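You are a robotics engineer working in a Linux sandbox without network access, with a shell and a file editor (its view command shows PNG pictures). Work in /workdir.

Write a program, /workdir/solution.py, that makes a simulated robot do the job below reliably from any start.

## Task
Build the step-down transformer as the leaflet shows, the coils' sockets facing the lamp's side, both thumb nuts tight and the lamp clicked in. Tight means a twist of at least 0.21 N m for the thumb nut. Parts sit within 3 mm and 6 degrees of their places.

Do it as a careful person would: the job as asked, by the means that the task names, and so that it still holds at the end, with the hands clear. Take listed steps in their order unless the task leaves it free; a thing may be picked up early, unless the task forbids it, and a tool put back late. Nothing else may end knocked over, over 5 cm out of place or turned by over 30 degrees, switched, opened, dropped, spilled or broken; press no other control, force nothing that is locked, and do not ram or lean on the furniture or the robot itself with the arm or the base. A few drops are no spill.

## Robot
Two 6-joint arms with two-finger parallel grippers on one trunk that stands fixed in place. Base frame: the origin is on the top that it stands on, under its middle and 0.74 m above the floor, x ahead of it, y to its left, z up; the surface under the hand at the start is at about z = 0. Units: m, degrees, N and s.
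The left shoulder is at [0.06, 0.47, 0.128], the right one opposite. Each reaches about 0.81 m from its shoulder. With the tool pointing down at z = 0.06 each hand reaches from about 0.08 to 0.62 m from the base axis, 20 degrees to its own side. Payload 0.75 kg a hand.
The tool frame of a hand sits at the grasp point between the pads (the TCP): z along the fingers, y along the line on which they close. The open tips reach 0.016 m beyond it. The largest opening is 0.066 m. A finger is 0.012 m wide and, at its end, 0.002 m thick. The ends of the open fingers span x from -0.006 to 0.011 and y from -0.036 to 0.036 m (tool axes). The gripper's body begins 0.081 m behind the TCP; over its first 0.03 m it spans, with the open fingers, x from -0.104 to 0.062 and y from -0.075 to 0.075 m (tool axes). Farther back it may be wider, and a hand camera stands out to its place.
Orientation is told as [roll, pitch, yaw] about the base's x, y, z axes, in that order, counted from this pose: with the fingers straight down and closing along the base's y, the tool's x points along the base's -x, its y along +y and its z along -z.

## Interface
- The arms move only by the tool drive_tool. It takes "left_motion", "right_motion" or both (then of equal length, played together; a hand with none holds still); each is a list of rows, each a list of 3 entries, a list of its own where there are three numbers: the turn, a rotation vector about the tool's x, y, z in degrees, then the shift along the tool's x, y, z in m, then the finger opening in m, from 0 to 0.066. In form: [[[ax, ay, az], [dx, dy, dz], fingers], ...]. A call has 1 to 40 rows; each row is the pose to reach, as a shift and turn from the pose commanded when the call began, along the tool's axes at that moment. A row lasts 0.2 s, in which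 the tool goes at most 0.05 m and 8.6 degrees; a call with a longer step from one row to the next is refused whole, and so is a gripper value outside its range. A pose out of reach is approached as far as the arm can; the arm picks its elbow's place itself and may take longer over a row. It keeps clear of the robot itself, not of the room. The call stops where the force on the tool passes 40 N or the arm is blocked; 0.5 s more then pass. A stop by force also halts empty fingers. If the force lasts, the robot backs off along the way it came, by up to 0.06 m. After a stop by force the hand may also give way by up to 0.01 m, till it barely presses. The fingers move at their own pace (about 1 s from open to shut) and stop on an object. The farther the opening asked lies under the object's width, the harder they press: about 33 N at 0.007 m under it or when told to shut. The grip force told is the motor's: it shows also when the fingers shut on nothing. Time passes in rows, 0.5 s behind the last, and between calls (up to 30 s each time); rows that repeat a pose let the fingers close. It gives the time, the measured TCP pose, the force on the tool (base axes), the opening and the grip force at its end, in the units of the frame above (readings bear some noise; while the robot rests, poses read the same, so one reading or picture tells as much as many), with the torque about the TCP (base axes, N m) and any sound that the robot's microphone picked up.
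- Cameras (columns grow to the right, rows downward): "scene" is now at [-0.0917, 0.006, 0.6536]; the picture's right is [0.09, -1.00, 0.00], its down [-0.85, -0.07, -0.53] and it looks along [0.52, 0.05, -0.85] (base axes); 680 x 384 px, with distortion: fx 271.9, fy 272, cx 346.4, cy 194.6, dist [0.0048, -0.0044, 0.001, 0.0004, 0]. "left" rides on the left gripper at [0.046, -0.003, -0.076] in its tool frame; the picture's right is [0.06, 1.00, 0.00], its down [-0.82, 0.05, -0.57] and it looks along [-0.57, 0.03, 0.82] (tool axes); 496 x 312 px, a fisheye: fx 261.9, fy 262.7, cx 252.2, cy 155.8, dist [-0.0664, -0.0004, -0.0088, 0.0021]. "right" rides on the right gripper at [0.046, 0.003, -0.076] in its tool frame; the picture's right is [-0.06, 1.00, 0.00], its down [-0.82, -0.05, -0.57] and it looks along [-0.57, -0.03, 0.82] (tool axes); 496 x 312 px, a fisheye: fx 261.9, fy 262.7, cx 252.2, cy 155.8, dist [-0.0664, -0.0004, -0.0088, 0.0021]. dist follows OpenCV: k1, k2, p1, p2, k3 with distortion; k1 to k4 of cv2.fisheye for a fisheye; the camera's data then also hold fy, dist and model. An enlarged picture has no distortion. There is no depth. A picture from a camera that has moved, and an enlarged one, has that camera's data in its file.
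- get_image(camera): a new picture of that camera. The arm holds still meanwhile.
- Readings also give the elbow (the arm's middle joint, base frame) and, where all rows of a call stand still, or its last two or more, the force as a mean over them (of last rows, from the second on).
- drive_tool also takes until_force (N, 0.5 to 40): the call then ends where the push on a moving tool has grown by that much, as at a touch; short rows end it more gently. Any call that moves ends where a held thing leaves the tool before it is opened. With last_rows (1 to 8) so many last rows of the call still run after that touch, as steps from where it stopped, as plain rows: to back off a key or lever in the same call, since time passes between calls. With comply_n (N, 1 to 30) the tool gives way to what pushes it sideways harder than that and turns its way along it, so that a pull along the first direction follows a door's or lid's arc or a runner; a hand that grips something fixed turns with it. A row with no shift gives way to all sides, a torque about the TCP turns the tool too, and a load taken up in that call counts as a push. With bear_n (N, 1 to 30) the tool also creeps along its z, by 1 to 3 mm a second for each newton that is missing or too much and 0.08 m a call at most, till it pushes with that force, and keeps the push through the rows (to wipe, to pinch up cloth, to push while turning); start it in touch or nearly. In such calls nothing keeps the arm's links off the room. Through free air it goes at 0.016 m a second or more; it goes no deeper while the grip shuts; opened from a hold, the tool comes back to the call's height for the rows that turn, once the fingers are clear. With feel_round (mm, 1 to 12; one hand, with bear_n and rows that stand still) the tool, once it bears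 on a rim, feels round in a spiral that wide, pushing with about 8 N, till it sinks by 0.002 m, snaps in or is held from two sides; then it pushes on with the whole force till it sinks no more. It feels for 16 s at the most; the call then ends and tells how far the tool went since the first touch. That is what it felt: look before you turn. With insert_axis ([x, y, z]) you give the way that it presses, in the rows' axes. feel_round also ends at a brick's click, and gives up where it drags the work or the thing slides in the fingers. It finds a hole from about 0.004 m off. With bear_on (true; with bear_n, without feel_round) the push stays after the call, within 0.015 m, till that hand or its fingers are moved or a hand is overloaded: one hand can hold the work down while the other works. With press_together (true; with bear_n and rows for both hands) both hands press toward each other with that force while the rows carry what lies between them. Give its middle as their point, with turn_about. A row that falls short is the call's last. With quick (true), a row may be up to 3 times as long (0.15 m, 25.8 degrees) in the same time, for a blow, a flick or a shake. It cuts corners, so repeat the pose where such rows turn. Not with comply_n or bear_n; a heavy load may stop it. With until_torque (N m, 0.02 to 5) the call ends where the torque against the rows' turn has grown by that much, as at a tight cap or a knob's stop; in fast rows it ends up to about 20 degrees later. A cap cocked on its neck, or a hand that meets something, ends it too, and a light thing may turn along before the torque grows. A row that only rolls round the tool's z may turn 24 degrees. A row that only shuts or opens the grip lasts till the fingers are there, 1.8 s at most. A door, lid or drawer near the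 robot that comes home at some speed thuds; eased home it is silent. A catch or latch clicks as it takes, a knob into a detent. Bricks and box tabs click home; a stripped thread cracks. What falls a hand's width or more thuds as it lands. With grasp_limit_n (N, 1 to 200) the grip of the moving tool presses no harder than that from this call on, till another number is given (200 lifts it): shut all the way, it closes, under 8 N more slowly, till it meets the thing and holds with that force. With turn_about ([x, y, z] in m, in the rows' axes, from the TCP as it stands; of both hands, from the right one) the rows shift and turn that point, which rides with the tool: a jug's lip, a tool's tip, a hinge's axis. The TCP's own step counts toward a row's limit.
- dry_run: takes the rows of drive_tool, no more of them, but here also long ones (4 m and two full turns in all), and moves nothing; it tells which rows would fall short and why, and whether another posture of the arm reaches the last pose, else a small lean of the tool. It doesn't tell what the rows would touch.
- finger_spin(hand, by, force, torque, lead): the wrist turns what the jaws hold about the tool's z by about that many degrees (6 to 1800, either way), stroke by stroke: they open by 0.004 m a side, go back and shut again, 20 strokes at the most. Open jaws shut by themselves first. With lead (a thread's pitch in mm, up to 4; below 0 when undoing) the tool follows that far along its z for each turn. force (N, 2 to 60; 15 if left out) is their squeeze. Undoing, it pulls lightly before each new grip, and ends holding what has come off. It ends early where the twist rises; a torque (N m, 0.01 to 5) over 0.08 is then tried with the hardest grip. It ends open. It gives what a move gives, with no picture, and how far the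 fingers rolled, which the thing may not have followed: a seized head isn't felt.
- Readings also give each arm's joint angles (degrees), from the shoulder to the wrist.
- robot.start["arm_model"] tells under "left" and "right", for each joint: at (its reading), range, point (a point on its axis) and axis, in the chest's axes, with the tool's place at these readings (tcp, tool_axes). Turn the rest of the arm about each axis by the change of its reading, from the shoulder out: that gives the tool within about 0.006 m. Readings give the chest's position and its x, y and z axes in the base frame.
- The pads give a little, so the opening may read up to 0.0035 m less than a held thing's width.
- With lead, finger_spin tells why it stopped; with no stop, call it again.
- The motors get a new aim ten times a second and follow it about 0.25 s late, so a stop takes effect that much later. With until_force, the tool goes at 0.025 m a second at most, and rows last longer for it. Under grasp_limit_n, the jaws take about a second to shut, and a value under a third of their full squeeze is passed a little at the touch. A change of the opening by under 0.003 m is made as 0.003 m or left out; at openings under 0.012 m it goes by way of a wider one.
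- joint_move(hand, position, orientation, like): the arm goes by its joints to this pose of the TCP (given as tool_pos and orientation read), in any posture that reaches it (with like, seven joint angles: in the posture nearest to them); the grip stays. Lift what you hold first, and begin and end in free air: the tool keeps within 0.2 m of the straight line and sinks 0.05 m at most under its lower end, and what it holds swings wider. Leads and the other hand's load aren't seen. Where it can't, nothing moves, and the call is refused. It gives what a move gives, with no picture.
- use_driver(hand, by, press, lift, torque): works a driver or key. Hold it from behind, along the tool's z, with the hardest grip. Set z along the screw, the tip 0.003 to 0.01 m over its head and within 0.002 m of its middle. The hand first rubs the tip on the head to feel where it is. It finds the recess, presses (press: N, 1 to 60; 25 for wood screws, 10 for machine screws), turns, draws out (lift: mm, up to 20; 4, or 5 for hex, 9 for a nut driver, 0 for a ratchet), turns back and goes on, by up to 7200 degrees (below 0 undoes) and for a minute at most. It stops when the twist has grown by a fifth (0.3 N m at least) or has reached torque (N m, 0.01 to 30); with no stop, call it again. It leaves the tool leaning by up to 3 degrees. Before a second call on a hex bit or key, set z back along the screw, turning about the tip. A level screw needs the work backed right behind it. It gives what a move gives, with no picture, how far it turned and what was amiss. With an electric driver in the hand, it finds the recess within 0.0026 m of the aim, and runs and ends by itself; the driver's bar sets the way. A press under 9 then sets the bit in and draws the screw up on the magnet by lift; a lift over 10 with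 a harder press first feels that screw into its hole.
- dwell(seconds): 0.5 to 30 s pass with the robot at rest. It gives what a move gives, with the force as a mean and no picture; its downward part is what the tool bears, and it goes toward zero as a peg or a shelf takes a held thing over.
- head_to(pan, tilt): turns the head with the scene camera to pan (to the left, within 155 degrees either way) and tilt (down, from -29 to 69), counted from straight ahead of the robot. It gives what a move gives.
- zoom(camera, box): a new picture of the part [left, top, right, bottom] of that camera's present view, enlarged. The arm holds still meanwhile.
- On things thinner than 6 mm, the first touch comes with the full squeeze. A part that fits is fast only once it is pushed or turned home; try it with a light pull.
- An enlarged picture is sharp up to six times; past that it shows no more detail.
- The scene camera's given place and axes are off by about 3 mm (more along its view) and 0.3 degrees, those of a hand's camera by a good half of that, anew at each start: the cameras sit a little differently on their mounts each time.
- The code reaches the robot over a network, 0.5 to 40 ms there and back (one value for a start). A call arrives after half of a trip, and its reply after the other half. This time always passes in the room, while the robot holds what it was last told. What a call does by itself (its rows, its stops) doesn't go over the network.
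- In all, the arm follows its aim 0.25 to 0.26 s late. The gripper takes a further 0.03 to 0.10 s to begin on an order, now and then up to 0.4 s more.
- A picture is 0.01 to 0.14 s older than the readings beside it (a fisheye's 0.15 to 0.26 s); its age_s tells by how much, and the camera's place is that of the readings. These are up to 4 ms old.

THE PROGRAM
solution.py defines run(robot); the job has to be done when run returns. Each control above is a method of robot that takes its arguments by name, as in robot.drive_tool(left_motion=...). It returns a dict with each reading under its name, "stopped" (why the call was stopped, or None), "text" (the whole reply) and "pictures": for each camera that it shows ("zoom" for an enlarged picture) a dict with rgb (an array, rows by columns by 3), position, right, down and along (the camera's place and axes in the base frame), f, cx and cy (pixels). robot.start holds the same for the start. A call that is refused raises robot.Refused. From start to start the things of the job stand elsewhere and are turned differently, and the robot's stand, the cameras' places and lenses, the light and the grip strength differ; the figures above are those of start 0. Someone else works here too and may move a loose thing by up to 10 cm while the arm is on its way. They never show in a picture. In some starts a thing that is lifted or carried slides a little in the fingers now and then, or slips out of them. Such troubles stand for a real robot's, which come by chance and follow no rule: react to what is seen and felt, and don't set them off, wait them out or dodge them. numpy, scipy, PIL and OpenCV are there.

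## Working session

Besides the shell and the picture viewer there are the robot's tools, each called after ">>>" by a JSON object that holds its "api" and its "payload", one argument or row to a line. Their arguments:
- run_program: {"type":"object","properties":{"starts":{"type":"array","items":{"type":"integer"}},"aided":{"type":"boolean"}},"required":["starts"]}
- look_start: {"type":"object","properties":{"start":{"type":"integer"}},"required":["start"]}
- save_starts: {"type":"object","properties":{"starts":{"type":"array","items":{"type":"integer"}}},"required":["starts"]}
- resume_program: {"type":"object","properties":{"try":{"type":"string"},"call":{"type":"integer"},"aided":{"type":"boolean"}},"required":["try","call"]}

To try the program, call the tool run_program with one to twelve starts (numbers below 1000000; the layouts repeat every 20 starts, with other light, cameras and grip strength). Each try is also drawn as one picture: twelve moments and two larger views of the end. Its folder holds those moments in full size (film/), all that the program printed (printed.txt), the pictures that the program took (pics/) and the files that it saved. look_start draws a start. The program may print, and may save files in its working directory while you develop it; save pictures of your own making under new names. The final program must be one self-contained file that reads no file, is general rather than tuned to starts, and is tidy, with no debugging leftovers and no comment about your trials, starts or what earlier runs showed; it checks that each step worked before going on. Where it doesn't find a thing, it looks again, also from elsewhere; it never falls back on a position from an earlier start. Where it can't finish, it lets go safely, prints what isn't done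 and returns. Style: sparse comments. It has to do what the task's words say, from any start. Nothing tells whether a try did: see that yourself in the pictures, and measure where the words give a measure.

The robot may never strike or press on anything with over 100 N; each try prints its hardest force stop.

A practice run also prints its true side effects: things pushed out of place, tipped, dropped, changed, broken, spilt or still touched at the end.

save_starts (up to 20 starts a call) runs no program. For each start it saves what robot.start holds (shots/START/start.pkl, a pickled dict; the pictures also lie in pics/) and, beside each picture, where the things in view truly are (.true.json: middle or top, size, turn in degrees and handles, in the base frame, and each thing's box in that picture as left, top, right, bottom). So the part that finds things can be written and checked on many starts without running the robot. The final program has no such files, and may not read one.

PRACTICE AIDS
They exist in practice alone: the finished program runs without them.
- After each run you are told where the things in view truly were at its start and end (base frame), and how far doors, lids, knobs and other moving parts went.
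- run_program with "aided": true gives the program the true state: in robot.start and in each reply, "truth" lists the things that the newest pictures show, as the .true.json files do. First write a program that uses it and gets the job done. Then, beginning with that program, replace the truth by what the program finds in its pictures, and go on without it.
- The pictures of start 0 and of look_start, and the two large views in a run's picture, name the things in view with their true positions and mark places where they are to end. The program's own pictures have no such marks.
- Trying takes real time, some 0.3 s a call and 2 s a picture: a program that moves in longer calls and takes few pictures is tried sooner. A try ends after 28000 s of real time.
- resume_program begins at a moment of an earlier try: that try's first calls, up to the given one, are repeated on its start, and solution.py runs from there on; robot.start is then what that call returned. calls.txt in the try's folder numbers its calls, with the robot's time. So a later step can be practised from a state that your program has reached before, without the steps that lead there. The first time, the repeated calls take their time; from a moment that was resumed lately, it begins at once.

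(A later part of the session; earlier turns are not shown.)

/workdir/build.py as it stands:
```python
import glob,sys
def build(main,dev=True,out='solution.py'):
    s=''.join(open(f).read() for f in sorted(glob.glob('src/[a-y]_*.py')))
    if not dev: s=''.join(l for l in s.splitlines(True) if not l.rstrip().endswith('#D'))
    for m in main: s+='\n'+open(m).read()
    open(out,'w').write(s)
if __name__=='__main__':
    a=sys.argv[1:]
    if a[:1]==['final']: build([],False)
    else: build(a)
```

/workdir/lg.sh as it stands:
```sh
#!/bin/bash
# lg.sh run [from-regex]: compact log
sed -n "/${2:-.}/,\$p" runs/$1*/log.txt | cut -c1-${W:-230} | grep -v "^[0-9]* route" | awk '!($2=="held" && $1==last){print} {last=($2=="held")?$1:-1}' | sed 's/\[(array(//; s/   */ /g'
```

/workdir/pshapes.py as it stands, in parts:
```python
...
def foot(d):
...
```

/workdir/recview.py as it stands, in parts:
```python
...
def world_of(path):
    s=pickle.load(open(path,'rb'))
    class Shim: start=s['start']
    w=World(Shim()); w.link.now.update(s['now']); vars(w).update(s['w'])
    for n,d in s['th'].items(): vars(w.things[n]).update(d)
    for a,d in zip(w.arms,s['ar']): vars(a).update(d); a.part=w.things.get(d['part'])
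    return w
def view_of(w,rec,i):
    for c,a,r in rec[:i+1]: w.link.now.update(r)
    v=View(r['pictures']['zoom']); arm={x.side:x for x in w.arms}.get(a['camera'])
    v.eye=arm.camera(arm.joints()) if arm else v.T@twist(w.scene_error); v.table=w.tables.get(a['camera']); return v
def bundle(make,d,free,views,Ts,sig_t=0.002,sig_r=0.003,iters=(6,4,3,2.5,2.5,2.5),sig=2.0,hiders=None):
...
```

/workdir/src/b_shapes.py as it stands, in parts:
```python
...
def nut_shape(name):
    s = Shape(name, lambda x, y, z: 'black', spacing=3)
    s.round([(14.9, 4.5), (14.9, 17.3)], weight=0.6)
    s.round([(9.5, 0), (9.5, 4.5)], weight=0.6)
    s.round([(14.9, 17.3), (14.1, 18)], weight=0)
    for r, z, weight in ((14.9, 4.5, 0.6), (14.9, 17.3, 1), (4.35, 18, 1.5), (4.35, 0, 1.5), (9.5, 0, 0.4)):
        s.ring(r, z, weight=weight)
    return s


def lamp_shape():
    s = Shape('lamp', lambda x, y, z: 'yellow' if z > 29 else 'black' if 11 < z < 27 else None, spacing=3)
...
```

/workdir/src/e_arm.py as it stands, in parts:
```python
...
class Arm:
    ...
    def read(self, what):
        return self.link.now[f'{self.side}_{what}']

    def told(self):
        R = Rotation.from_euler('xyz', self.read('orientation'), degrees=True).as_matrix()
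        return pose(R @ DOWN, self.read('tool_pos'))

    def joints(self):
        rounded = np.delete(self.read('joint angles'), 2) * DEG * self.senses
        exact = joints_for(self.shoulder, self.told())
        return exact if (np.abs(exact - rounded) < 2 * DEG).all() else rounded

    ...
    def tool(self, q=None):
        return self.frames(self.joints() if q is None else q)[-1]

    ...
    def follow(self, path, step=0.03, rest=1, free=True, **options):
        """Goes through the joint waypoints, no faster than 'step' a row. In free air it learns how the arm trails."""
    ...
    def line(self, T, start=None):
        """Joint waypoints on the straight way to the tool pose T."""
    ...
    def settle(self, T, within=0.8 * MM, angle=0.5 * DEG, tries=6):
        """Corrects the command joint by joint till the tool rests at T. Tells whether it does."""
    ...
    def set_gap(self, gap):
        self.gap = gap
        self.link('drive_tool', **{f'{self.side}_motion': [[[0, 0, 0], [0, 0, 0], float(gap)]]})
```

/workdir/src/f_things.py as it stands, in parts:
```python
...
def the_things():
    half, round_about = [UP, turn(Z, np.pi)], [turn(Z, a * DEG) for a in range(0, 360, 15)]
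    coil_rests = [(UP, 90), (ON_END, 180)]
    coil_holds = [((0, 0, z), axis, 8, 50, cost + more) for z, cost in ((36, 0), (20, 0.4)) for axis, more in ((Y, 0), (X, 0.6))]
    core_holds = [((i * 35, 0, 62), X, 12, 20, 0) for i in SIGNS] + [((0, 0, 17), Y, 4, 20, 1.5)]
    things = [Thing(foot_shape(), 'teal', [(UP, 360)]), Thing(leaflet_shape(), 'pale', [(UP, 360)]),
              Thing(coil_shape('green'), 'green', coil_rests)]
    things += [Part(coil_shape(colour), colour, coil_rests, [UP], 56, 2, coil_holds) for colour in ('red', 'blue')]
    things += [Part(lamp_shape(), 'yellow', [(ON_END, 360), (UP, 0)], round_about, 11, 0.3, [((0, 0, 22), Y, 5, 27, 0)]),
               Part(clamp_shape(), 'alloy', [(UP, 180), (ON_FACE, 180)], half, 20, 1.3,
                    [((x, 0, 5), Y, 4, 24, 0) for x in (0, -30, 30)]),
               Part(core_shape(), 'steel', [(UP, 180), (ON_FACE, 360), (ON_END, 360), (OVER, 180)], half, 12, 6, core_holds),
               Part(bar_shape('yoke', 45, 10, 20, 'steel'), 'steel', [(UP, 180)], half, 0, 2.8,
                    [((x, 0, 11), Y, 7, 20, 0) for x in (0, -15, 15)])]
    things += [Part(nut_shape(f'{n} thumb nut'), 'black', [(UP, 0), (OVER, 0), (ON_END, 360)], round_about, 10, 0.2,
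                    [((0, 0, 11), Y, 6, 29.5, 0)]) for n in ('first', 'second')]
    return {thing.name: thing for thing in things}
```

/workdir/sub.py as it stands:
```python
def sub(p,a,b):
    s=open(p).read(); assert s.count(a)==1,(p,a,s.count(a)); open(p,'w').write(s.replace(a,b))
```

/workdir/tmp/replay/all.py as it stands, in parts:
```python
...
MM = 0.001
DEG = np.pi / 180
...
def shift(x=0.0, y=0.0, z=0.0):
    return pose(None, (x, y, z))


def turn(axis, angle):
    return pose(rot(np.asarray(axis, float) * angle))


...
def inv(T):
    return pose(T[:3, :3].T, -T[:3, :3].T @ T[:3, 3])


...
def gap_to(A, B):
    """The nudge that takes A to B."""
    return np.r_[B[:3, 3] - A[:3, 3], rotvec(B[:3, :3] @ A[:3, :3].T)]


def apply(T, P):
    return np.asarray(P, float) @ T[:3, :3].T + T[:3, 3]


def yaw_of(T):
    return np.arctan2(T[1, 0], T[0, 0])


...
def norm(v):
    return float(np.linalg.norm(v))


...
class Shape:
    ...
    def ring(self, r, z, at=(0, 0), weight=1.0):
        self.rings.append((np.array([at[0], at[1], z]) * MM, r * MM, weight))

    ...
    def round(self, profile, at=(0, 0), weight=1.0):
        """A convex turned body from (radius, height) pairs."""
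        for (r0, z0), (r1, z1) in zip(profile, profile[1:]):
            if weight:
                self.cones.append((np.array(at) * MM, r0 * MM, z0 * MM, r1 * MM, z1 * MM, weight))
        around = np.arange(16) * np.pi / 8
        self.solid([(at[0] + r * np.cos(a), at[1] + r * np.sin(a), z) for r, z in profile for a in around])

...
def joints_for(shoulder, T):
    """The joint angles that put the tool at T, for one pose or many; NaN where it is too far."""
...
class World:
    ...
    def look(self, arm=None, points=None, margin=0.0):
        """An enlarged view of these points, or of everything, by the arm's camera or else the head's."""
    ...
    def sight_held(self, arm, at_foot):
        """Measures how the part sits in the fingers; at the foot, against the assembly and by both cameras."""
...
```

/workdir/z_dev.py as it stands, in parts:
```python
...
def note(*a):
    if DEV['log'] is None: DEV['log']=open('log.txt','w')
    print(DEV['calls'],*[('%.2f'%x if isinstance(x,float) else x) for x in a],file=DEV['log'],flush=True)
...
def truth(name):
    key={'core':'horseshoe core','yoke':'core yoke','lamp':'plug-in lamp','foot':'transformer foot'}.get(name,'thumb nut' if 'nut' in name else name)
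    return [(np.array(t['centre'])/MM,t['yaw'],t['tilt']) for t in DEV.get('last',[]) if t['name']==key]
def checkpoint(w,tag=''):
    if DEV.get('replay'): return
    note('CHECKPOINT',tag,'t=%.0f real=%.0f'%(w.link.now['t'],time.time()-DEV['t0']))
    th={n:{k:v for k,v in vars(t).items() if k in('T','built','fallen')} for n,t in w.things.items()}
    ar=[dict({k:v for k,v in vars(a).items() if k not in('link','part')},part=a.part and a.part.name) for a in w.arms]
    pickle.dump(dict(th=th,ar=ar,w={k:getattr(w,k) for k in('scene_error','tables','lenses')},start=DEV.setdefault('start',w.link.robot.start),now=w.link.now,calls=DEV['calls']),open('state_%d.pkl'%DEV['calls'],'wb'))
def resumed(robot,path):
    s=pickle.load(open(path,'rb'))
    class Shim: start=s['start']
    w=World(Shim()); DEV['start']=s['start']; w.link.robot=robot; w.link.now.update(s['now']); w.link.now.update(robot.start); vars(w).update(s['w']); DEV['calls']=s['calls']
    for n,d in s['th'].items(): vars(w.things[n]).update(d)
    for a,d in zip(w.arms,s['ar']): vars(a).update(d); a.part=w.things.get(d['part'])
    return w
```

View /workdir/tmp/m.png

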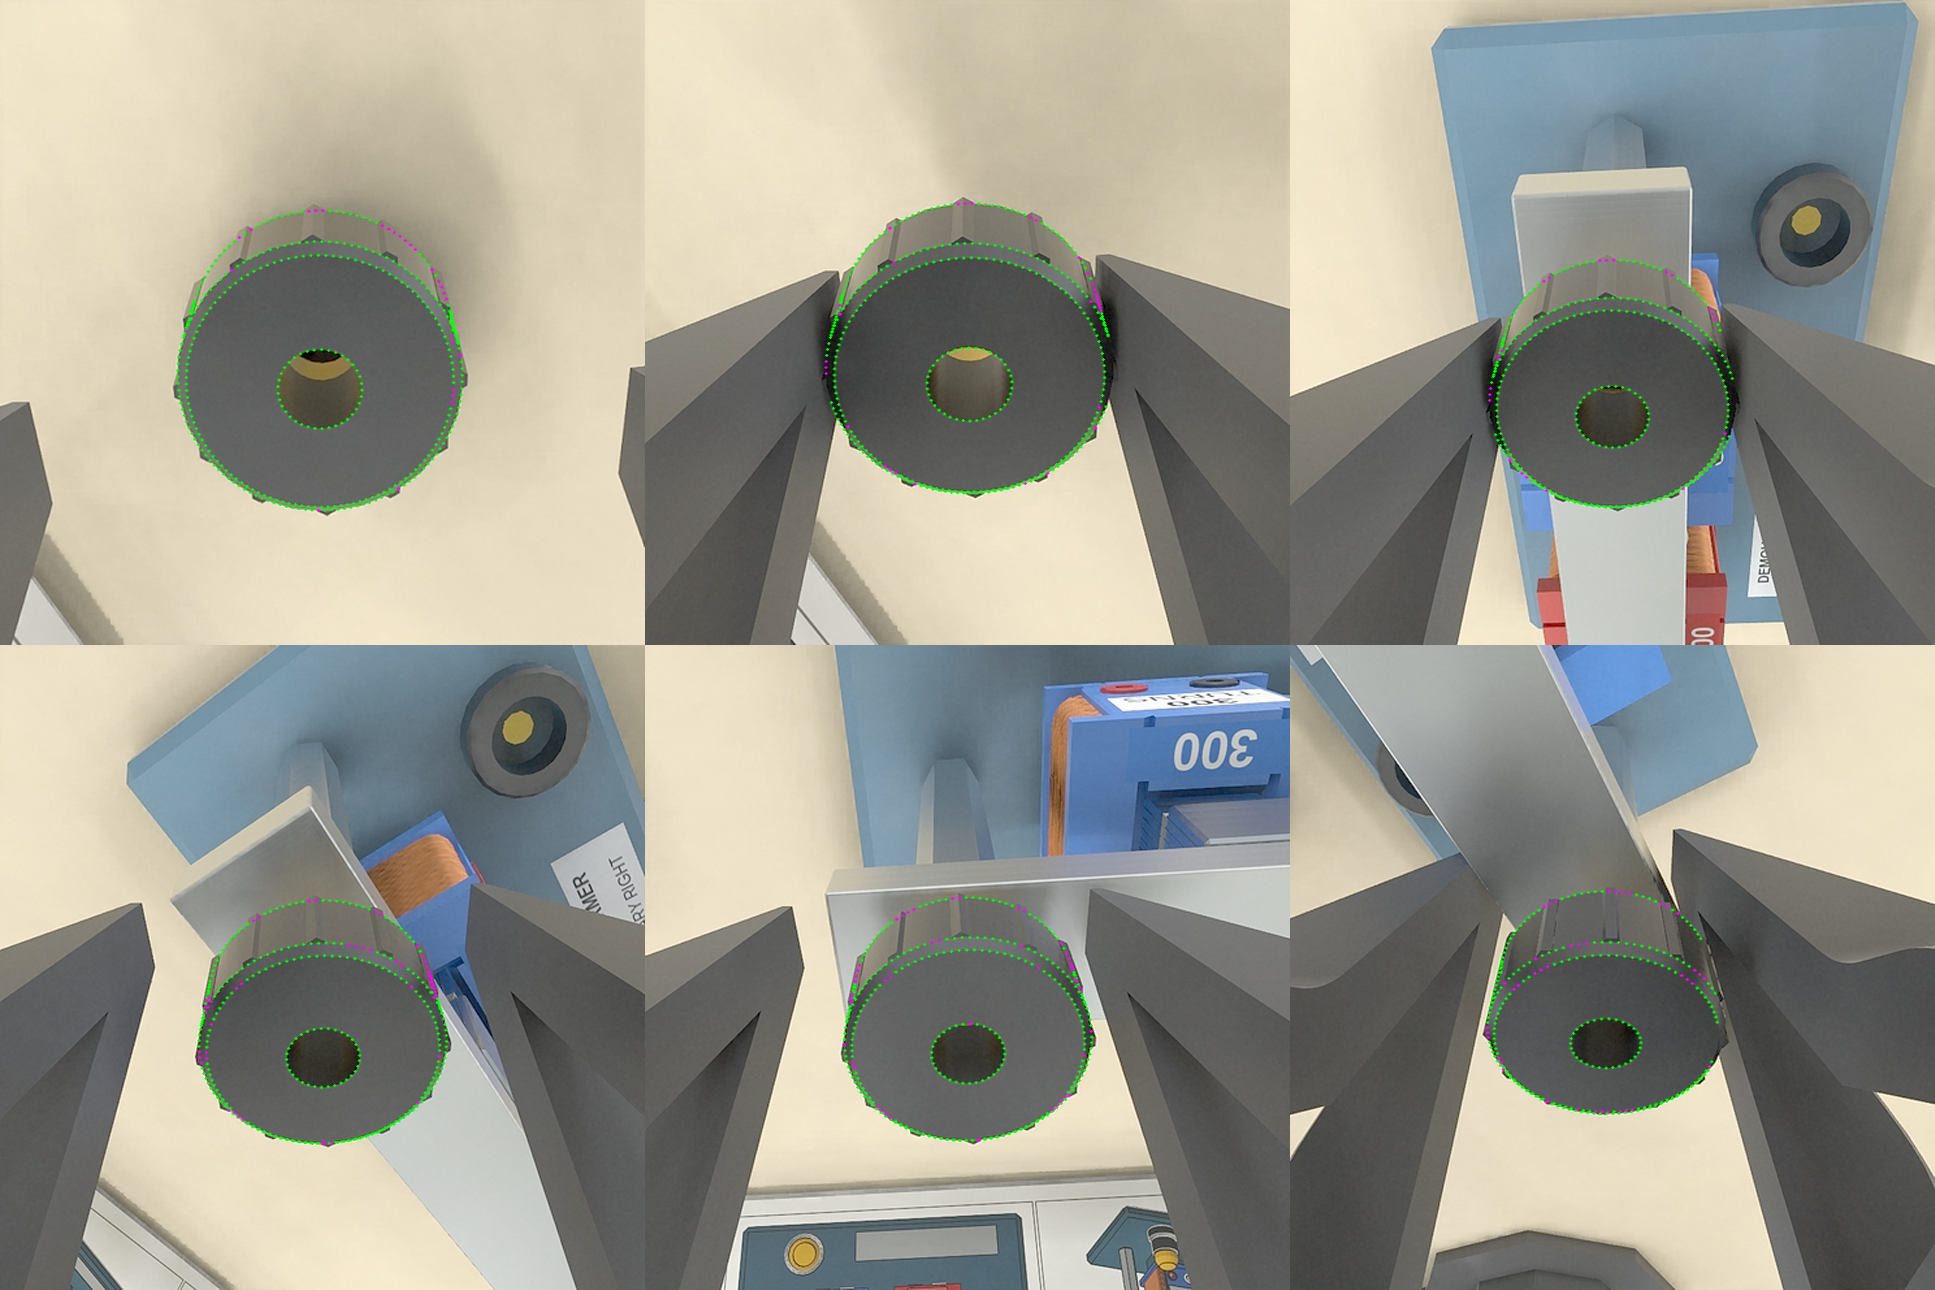

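```bash
cd /workdir && python3 - <<'E'
from sub import sub
s=open('src/b_shapes.py').read(); a=s.index("    s.round([(14.9, 4.5), (14.9, 17.3)], weight=0.6)"); b=s.index("        s.ring(r, z, weight=weight)\n    return s\n\n\ndef lamp_shape")
s=s[:a]+"""    s.round([(14.9, 5.9), (14.9, 17)], weight=0.4)
    s.round([(9.5, 0), (9.5, 5)], weight=0.6)
    s.round([(13.9, 5), (14.9, 5.9), (14.9, 17), (13.9, 18)], weight=0)
    for r, z, weight in ((14.9, 5.9, 0.8), (14.9, 17, 0.8), (13.9, 18, 0.4), (4.37, 18, 1.5), (4.37, 0, 1.5), (9.5, 0, 0.4)):
"""+s[b:]
open('src/b_shapes.py','w').write(s)
sub('src/f_things.py',"[((0, 0, 11), Y, 6, 29.5, 0)]","[((0, 0, 11.5), Y, 6.5, 29.3, 0)]")
E
cat > e8.py <<'E'
HOME={'first thumb nut':shift(-.082,.015,.122),'second thumb nut':shift(.082,.015,.122),'lamp':shift(.06,-.037,.0164)}
def roll(arm,rows,**o):
    r=arm.link('drive_tool',**{arm.side+'_motion':[[[0,0,float(a)],[0,0,0],float(g)] for a,g in rows]},**o)
    arm.gap=rows[-1][1]; arm.aim=arm.told() if r['stopped'] else arm.aim@turn(Z,rows[-1][0]*DEG); return r
def run(robot):
    w=resumed(robot,'/workdir/runs/015_start5/state_270.pkl')
    try:
        n='second thumb nut'; p=w.things[n]; arm=w.arms[1]; goal=w.foot.T@HOME[n]
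        roll(arm,[(-24*i,0) for i in range(1,5)])
        goal=min((goal@S for S in p.turns),key=lambda G:norm(gap_to(G,arm.tool()@arm.grip)[3:]))
        at=lambda h,x=0,y=0: shift(x,y,h)@goal@inv(arm.grip)
        miss=lambda: (apply(inv(goal),(arm.tool()@arm.grip)[:3,3])@goal[:3,:3].T)/MM
        def show(tag):
            w.look(arm,apply(goal,p.shape.corners),0.02); note(tag,miss(),'q5 %.1f'%(arm.joints()[5]/DEG),arm.read('finger_gap')/MM,arm.read('finger_force'),arm.read('wrist_force'),arm.read('wrist_torque'),w.link.now['t'],truth(n)[:1])
        arm.follow(arm.line(at(p.depth+0.008)),0.005,rest=2); w.sight_held(arm,True)
        arm.follow(arm.line(at(p.depth+0.003)),0.005); arm.settle(at(p.depth+0.003),0.8*MM,0.5*DEG,2)
        arm.follow(arm.line(at(p.depth-0.005)),0.002,free=False); show('touch')
        roll(arm,[(12*i,0) for i in range(1,11)]); show('turned120')
        T=arm.tool(); arm.follow(arm.line(shift(z=0.008)@T),0.003,free=False); show('pulled')
        arm.follow(arm.line(shift(z=-0.002)@T),0.003,free=False); show('back')
        roll(arm,[(24*i,0) for i in range(1,7)]); show('turned144')
        checkpoint(w,'started')
        for k in range(12):
            r=roll(arm,[(0,0.042)]+[(-24*i,0.042) for i in range(1,12)]+[(-264,0.042)]); 
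            if k==0: show('open')
            r=roll(arm,[(0,0)]+[(24*i,0) for i in range(1,12)],grasp_limit_n=12,until_torque=0.15); show('stroke')
            if r['stopped']: break
        checkpoint(w,'snug')
    except Exception: note(traceback.format_exc())
E
python3 build.py z_dev.py e8.py
```

```text
(no output)
```

>>> {"api": "resume_program", "payload": {
  "try": "015_start5",
  "call": 270,
  "aided": true
}}

```text
start 5: the program ran to its end; ended at 402 s after 41 calls; force stops 0; side effects: trafo nut is still touched; picture: runs/018_start5/film.png
truly, at the start (base frame, m): horseshoe core middle [0.333, 0.218, 0.038], turned 27.0 degrees; red coil middle [0.422, -0.038, 0.025], turned -49.0 degrees; blue coil middle [0.116, -0.211, 0.025], turned -48.0 degrees; core yoke middle [0.334, -0.277, 0.01], turned 165.0 degrees; clamp bar middle [0.025, 0.181, 0.005], turned 35.0 degrees; thumb nut middle [0.438, -0.201, 0.009], turned -112.0 degrees; thumb nut middle [0.315, -0.2, 0.009], turned 138.0 degrees; plug-in lamp middle [0.184, -0.037, 0.014], turned -136.0 degrees; transformer foot middle [0.295, 0.0, 0.066], turned -90.0 degrees; green coil middle [0.37, 0.3, 0.025], turned -82.0 degrees; leaflet middle [0.579, 0.013, 0.133], turned -90.0 degrees
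truly, at the end (base frame, m): horseshoe core middle [0.31, 0.0, 0.054], turned -90.0 degrees; red coil middle [0.31, 0.035, 0.061], turned -90.0 degrees; blue coil middle [0.31, -0.035, 0.061], turned -90.0 degrees; core yoke middle [0.308, 0.001, 0.102], turned -90.0 degrees; clamp bar middle [0.311, -0.001, 0.117], turned 90.0 degrees; thumb nut middle [0.31, -0.082, 0.131], turned -2.0 degrees; thumb nut middle [0.315, -0.2, 0.009], turned 138.0 degrees; plug-in lamp middle [0.184, -0.037, 0.014], turned -136.0 degrees; transformer foot middle [0.295, 0.0, 0.066], turned -90.0 degrees; leaflet middle [0.579, 0.013, 0.133], turned -90.0 degrees; green coil middle [0.37, 0.3, 0.025], turned -82.0 degrees
```

```bash
cd /workdir && W=300 ./lg.sh 018
```

```text
274 held second thumb nut [ 83.9 102.5 82.7 215.5 91.5 9.4 91. 132.4] grip [-1.1 0.4 0.9 0. -0.2 0. ] arm [-0. -0.1 0.5 0. 0. -0.1] [311., -80., 149.]), -1.0, 0), (array([ 315., -200., 9.]), 138.0, 0)]
275 settle [ 0.7 -0.6 1.1 -0. -0. -0.1]
276 settle [ 0. -0.8 -1.3 -0. -0. -0.1]
278 touch [-0.2 -0.1 7.6] q5 -124.6 28.40 32.90 [0.6, 1.4, 4.0] [-0.11, 0.0, 0.07] 332.70 [310., -82., 139.]), -1.0, 0)]
280 turned120 [0.3 0.8 7.1] q5 -4.9 28.40 32.90 [2.3, 3.6, 1.9] [-0.2, -0.12, 0.1] 335.30 [310., -82., 138.]), -120.0, 0)]
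282 pulled [0.2 0.7 7.1] q5 -4.7 28.40 33.40 [-2.0, -3.3, -19.5] [0.17, -0.19, 0.01] 336.90 [310., -82., 138.]), -121.0, 0)]
284 back [0.2 0.8 7.1] q5 -4.9 28.40 32.90 [5.0, 7.8, 5.9] [-0.15, 0.15, -0.12] 337.80 [310., -82., 138.]), -121.0, 0)]
286 turned144 [0.4 0.1 6.6] q5 138.0 28.40 33.20 [-0.3, -0.3, -0.2] [0.02, -0.35, 0.13] 339.60 [310., -82., 138.]), 96.0, 0)]
286 CHECKPOINT started t=340 real=16
288 open [ 0.6 -0.3 5.5] q5 -124.8 42.30 0.00 [0.5, 2.1, 0.6] [-0.07, 0.0, -0.05] 342.90 [310., -82., 138.]), 96.0, 0)]
290 stroke [0.6 0.9 4.9] q5 138.2 28.70 9.90 [0.5, 1.0, -1.0] [0.02, -0.08, 0.09] 348.50 [310., -82., 137.]), -165.0, 0)]
293 stroke [0.5 1. 4.3] q5 137.7 28.60 9.50 [-1.3, -3.3, 0.7] [0.0, -0.13, 0.13] 357.00 [310., -82., 136.]), -68.0, 0)]
296 stroke [0.5 0.4 4. ] q5 137.6 28.70 9.20 [-1.3, -1.5, -0.5] [0.06, -0.23, 0.12] 364.60 [310., -82., 135.]), 29.0, 0)]
299 stroke [0.4 0.5 4.5] q5 138.2 28.60 10.10 [-1.6, -2.9, 0.2] [0.02, -0.19, 0.12] 372.40 [310., -82., 134.]), 128.0, 0)]
302 stroke [0.2 0.5 3.7] q5 137.9 28.70 10.50 [0.7, 0.6, 0.3] [-0.12, -0.06, 0.11] 379.90 [310., -82., 133.]), -136.0, 0)]
305 stroke [0.1 0.9 3.2] q5 138.0 29.10 9.70 [2.6, 5.3, -0.4] [-0.05, 0.01, 0.11] 387.40 [310., -82., 132.]), -39.0, 0)]
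308 stroke [0.2 0.1 3. ] q5 138.1 28.70 9.80 [0.1, 0.2, 0.9] [-0.01, -0.11, 0.06] 395.00 [310., -82., 131.]), 58.0, 0)]
310 STOPPED drive_tool stopped in row 6 (right hand): the torque grew by the amount asked; the commanded pose is now the measured one
310 TEXT drive_tool stopped in row 6 (right hand): the torque grew by the amount asked; the commanded pose is now the measured one
311 stroke [ 0.2 -3.9 2.9] q5 -37.0 28.60 10.60 [0.9, 1.4, 2.9] [-0.07, -0.1, -0.27] 401.80 [310., -82., 131.]), -2.0, 0)]
311 CHECKPOINT snug t=402 real=67
```

```bash
cd /workdir
cat > e8.py <<'E'
HOME={'first thumb nut':shift(-.082,.015,.122),'second thumb nut':shift(.082,.015,.122),'lamp':shift(.06,-.037,.0164)}
def roll(arm,rows,**o):
    r=arm.link('drive_tool',**{arm.side+'_motion':[[[0,0,float(a)],[0,0,0],float(g)] for a,g in rows]},**o)
    arm.gap=rows[-1][1]; arm.aim=arm.told() if r['stopped'] else arm.aim@turn(Z,rows[-1][0]*DEG); return r
def run(robot):
    w=resumed(robot,'/workdir/runs/018_start5/state_311.pkl')
    try:
        n='second thumb nut'; p=w.things[n]; arm=w.arms[1]; goal=w.foot.T@HOME[n]
        goal=goal@turn(Z,yaw_of(arm.tool()@arm.grip)-yaw_of(goal))
        at=lambda h,x=0,y=0: shift(x,y,h)@goal@inv(arm.grip)
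        miss=lambda: (apply(inv(goal),(arm.tool()@arm.grip)[:3,3])@goal[:3,:3].T)/MM
        def show(tag):
            w.look(arm,apply(goal,p.shape.corners),0.02); note(tag,miss(),'q5 %.1f'%(arm.joints()[5]/DEG),'cmd %.1f'%(joints_for(arm.shoulder,arm.aim)[5]/DEG),arm.read('finger_gap')/MM,arm.read('finger_force'),arm.read('wrist_force'),arm.read('wrist_torque'),truth(n)[:1],truth('foot'))
        arm.set_gap(0.042); arm.settle(at(0.001),0.8*MM,0.5*DEG,4); show('centred')
        roll(arm,[(0,0),(0,0)],grasp_limit_n=200); show('shut')
        for k in range(30):
            roll(arm,[(1 if k<8 else 3,0)]*3); show('step')
    except Exception: note(traceback.format_exc())
E
python3 build.py z_dev.py e8.py
```

```text
(no output)
```

>>> {"api": "resume_program", "payload": {
  "try": "018_start5",
  "call": 311,
  "aided": true
}}

```text
start 5: the program ran to its end; ended at 442 s after 68 calls; force stops 0; side effects: trafo nut is still touched; picture: runs/019_start5/film.png
truly, at the start (base frame, m): horseshoe core middle [0.333, 0.218, 0.038], turned 27.0 degrees; red coil middle [0.422, -0.038, 0.025], turned -49.0 degrees; blue coil middle [0.116, -0.211, 0.025], turned -48.0 degrees; core yoke middle [0.334, -0.277, 0.01], turned 165.0 degrees; clamp bar middle [0.025, 0.181, 0.005], turned 35.0 degrees; thumb nut middle [0.438, -0.201, 0.009], turned -112.0 degrees; thumb nut middle [0.315, -0.2, 0.009], turned 138.0 degrees; plug-in lamp middle [0.184, -0.037, 0.014], turned -136.0 degrees; transformer foot middle [0.295, 0.0, 0.066], turned -90.0 degrees; green coil middle [0.37, 0.3, 0.025], turned -82.0 degrees; leaflet middle [0.579, 0.013, 0.133], turned -90.0 degrees
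truly, at the end (base frame, m): horseshoe core middle [0.31, 0.0, 0.054], turned -90.0 degrees; red coil middle [0.31, 0.035, 0.061], turned -90.0 degrees; blue coil middle [0.31, -0.035, 0.061], turned -90.0 degrees; core yoke middle [0.308, 0.001, 0.102], turned -90.0 degrees; clamp bar middle [0.311, -0.001, 0.117], turned 90.0 degrees; thumb nut middle [0.31, -0.082, 0.131], turned -16.0 degrees; thumb nut middle [0.315, -0.2, 0.009], turned 138.0 degrees; plug-in lamp middle [0.184, -0.037, 0.014], turned -136.0 degrees; transformer foot middle [0.295, 0.0, 0.066], turned -90.0 degrees; leaflet middle [0.579, 0.013, 0.133], turned -90.0 degrees; green coil middle [0.37, 0.3, 0.025], turned -82.0 degrees
```

```bash
cd /workdir && W=300 ./lg.sh 019
```

```text
312 settle [-0.6 3. -2.1 0.2 0.3 -0.5]
313 settle [-0.1 -2.4 -5.6 -0.9 0.8 -0.6]
314 settle [-0.7 -1.4 -5.6 -0.9 0.5 -0.4]
315 settle [ 0.1 -0.3 -2.5 -0.3 0.1 -0.1]
316 settle [ 0.4 0.2 -0.2 -0.2 0. -0.1]
317 centred [-0.4 -0.1 1.2] q5 -36.9 cmd -36.2 42.50 0.10 [0.4, -0.5, 1.9] [-0.04, 0.1, 0.09] [310., -82., 131.]), -2.0, 0)] [(array([295., 0., 66.]), -90.0, 0)]
319 shut [-0.1 -0.4 0.6] q5 -36.9 cmd -36.2 28.40 33.00 [0.3, 0.4, 2.4] [0.09, 0.04, 0.02] [310., -82., 131.]), -2.0, 0)] [(array([295., 0., 66.]), -90.0, 0)]
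321 step [-0.1 -0.3 0.6] q5 -36.5 cmd -35.2 28.40 33.10 [-0.6, -3.5, 1.4] [0.16, 0.14, 0.32] [310., -82., 131.]), -2.0, 0)] [(array([295., 0., 66.]), -90.0, 0)]
323 step [-0.1 -0.3 0.6] q5 -35.4 cmd -34.2 28.40 33.10 [-1.6, -3.4, 1.6] [0.17, 0.22, 0.34] [310., -82., 131.]), -3.0, 0)] [(array([295., 0., 66.]), -90.0, 0)]
325 step [-0.1 -0.3 0.6] q5 -34.6 cmd -33.2 28.40 32.50 [2.2, 1.1, 6.7] [-0.14, 0.19, 0.32] [310., -82., 131.]), -4.0, 0)] [(array([295., 0., 66.]), -90.0, 0)]
327 step [-0.1 -0.3 0.6] q5 -33.8 cmd -32.2 28.40 32.70 [1.8, 0.7, 6.9] [-0.1, 0.13, 0.32] [310., -82., 131.]), -5.0, 0)] [(array([295., 0., 66.]), -90.0, 0)]
329 step [-0.1 -0.3 0.6] q5 -32.6 cmd -31.2 28.40 33.10 [2.8, 1.8, 6.8] [-0.15, 0.21, 0.32] [310., -82., 131.]), -6.0, 0)] [(array([295., 0., 66.]), -90.0, 0)]
331 step [-0.1 -0.3 0.6] q5 -31.9 cmd -30.2 28.40 33.40 [-0.5, -1.7, 4.3] [-0.04, -0.27, 0.43] [310., -82., 131.]), -6.0, 0)] [(array([295., 0., 66.]), -90.0, 0)]
333 step [-0.2 -0.3 0.6] q5 -30.9 cmd -29.2 28.40 32.90 [0.8, -0.6, 4.6] [-0.11, -0.01, 0.35] [310., -82., 131.]), -7.0, 0)] [(array([295., 0., 66.]), -90.0, 0)]
335 step [-0.1 -0.3 0.6] q5 -29.6 cmd -28.2 28.40 33.00 [2.8, 1.5, 6.8] [-0.11, 0.22, 0.41] [310., -82., 131.]), -8.0, 0)] [(array([295., 0., 66.]), -90.0, 0)]
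337 step [-0.2 -0. 0.6] q5 -26.9 cmd -25.2 28.40 32.90 [-2.4, -4.8, 0.3] [0.12, -0.17, 0.45] [310., -82., 131.]), -9.0, 0)] [(array([295., 0., 66.]), -90.0, 0)]
339 step [-0.4 0. 0.4] q5 -23.9 cmd -22.2 28.40 33.50 [3.5, 4.4, 7.1] [-0.08, -0.04, 0.39] [310., -82., 131.]), -9.0, 0)] [(array([295., 0., 66.]), -90.0, 0)]
341 step [-0.5 -0.2 0.3] q5 -20.8 cmd -19.2 28.40 33.10 [0.7, 1.6, 4.4] [-0.1, -0.19, 0.3] [310., -82., 131.]), -10.0, 0)] [(array([295., 0., 66.]), -90.0, 0)]
343 step [-0.4 0.1 0.2] q5 -17.5 cmd -16.2 28.20 33.20 [3.5, 3.7, 8.2] [-0.11, 0.09, 0.24] [310., -82., 131.]), -10.0, 0)] [(array([295., 0., 66.]), -90.0, 0)]
345 step [-0.6 -0.3 0.2] q5 -14.3 cmd -13.2 28.10 32.80 [-0.7, -1.6, 2.7] [0.18, -0.05, 0.13] [310., -82., 131.]), -10.0, 0)] [(array([295., 0., 66.]), -90.0, 0)]
347 step [-0.5 0. 0.1] q5 -11.6 cmd -10.2 27.90 32.70 [4.8, 3.3, 7.9] [-0.02, 0.18, 0.4] [310., -82., 131.]), -10.0, 0)] [(array([295., 0., 66.]), -90.0, 0)]
349 step [-0.6 -0.3 0.1] q5 -8.8 cmd -7.2 28.10 33.20 [1.8, 3.2, 8.0] [-0.18, 0.08, 0.54] [310., -82., 131.]), -10.0, 0)] [(array([295., 0., 66.]), -90.0, 0)]
351 step [-0.3 0.2 0.1] q5 -5.8 cmd -4.2 27.90 33.20 [0.9, 1.7, 5.3] [-0.15, -0.11, 0.4] [310., -82., 131.]), -11.0, 0)] [(array([295., 0., 66.]), -90.0, 0)]
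353 step [-0.3 0.2 -0. ] q5 -2.9 cmd -1.2 28.10 33.10 [1.9, 1.2, 4.0] [-0.07, -0.14, 0.43] [310., -82., 131.]), -12.0, 0)] [(array([295., 0., 66.]), -90.0, 0)]
355 step [-0.1 0.4 -0. ] q5 0.2 cmd 1.8 28.10 33.20 [3.9, 5.1, 7.7] [-0.09, 0.14, 0.39] [310., -82., 131.]), -12.0, 0)] [(array([295., 0., 66.]), -90.0, 0)]
357 step [-0.6 -0.1 -0. ] q5 3.4 cmd 4.8 28.10 33.20 [-0.7, -1.2, 1.1] [0.06, -0.19, 0.36] [310., -82., 131.]), -12.0, 0)] [(array([295., 0., 66.]), -90.0, 0)]
359 step [-0.2 0.3 -0.1] q5 6.4 cmd 7.8 28.10 33.00 [2.3, 1.0, 4.9] [-0.05, 0.04, 0.29] [310., -82., 131.]), -12.0, 0)] [(array([295., 0., 66.]), -90.0, 0)]
361 step [-0.2 0.3 -0.1] q5 9.3 cmd 10.8 28.10 33.40 [3.0, 3.2, 5.3] [-0.05, 0.12, 0.35] [310., -82., 131.]), -12.0, 0)] [(array([295., 0., 66.]), -90.0, 0)]
363 step [-0.4 0.1 -0.2] q5 12.0 cmd 13.8 28.10 32.90 [3.7, 3.1, 6.7] [0.0, 0.22, 0.48] [310., -82., 131.]), -13.0, 0)] [(array([295., 0., 66.]), -90.0, 0)]
365 step [-0.7 -0.2 -0.2] q5 15.0 cmd 16.8 28.10 33.50 [2.8, 3.4, 8.4] [0.09, 0.19, 0.53] [310., -82., 131.]), -13.0, 0)] [(array([295., 0., 66.]), -90.0, 0)]
367 step [-1. -0.3 -0. ] q5 18.0 cmd 19.8 28.10 33.10 [0.9, -0.6, 6.3] [0.04, 0.19, 0.58] [310., -82., 131.]), -15.0, 0)] [(array([295., 0., 66.]), -90.0, 0)]
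369 step [-1.6 -0.7 -0.1] q5 21.2 cmd 22.8 28.20 33.10 [1.5, -0.1, 5.5] [0.03, 0.16, 0.53] [310., -82., 131.]), -15.0, 0)] [(array([295., 0., 66.]), -90.0, 0)]
371 step [-2.3 -1. -0.2] q5 24.2 cmd 25.8 28.20 33.00 [-2.9, -5.3, 4.3] [0.23, 0.06, 0.5] [310., -82., 131.]), -15.0, 0)] [(array([295., 0., 66.]), -90.0, 0)]
373 step [-3. -1.2 -0.1] q5 27.7 cmd 28.8 28.10 33.40 [-3.8, -7.2, 2.3] [0.17, -0.03, 0.28] [310., -82., 131.]), -16.0, 0)] [(array([295., 0., 66.]), -90.0, 0)]
375 step [-3.5 -1.3 -0.2] q5 30.0 cmd 31.8 28.10 32.90 [-1.5, -3.1, 6.4] [-0.04, -0.05, 0.4] [310., -82., 131.]), -16.0, 0)] [(array([295., 0., 66.]), -90.0, 0)]
377 step [-4.3 -1.2 -0.1] q5 33.1 cmd 34.8 27.90 32.90 [-2.2, -1.6, 7.8] [-0.23, 0.13, 0.39] [310., -82., 131.]), -16.0, 0)] [(array([295., 0., 66.]), -90.0, 0)]
379 step [-4.9 -1.1 -0. ] q5 36.2 cmd 37.8 27.70 33.30 [-2.6, -3.4, 5.9] [-0.05, 0.04, 0.53] [310., -82., 131.]), -16.0, 0)] [(array([295., 0., 66.]), -90.0, 0)]
```

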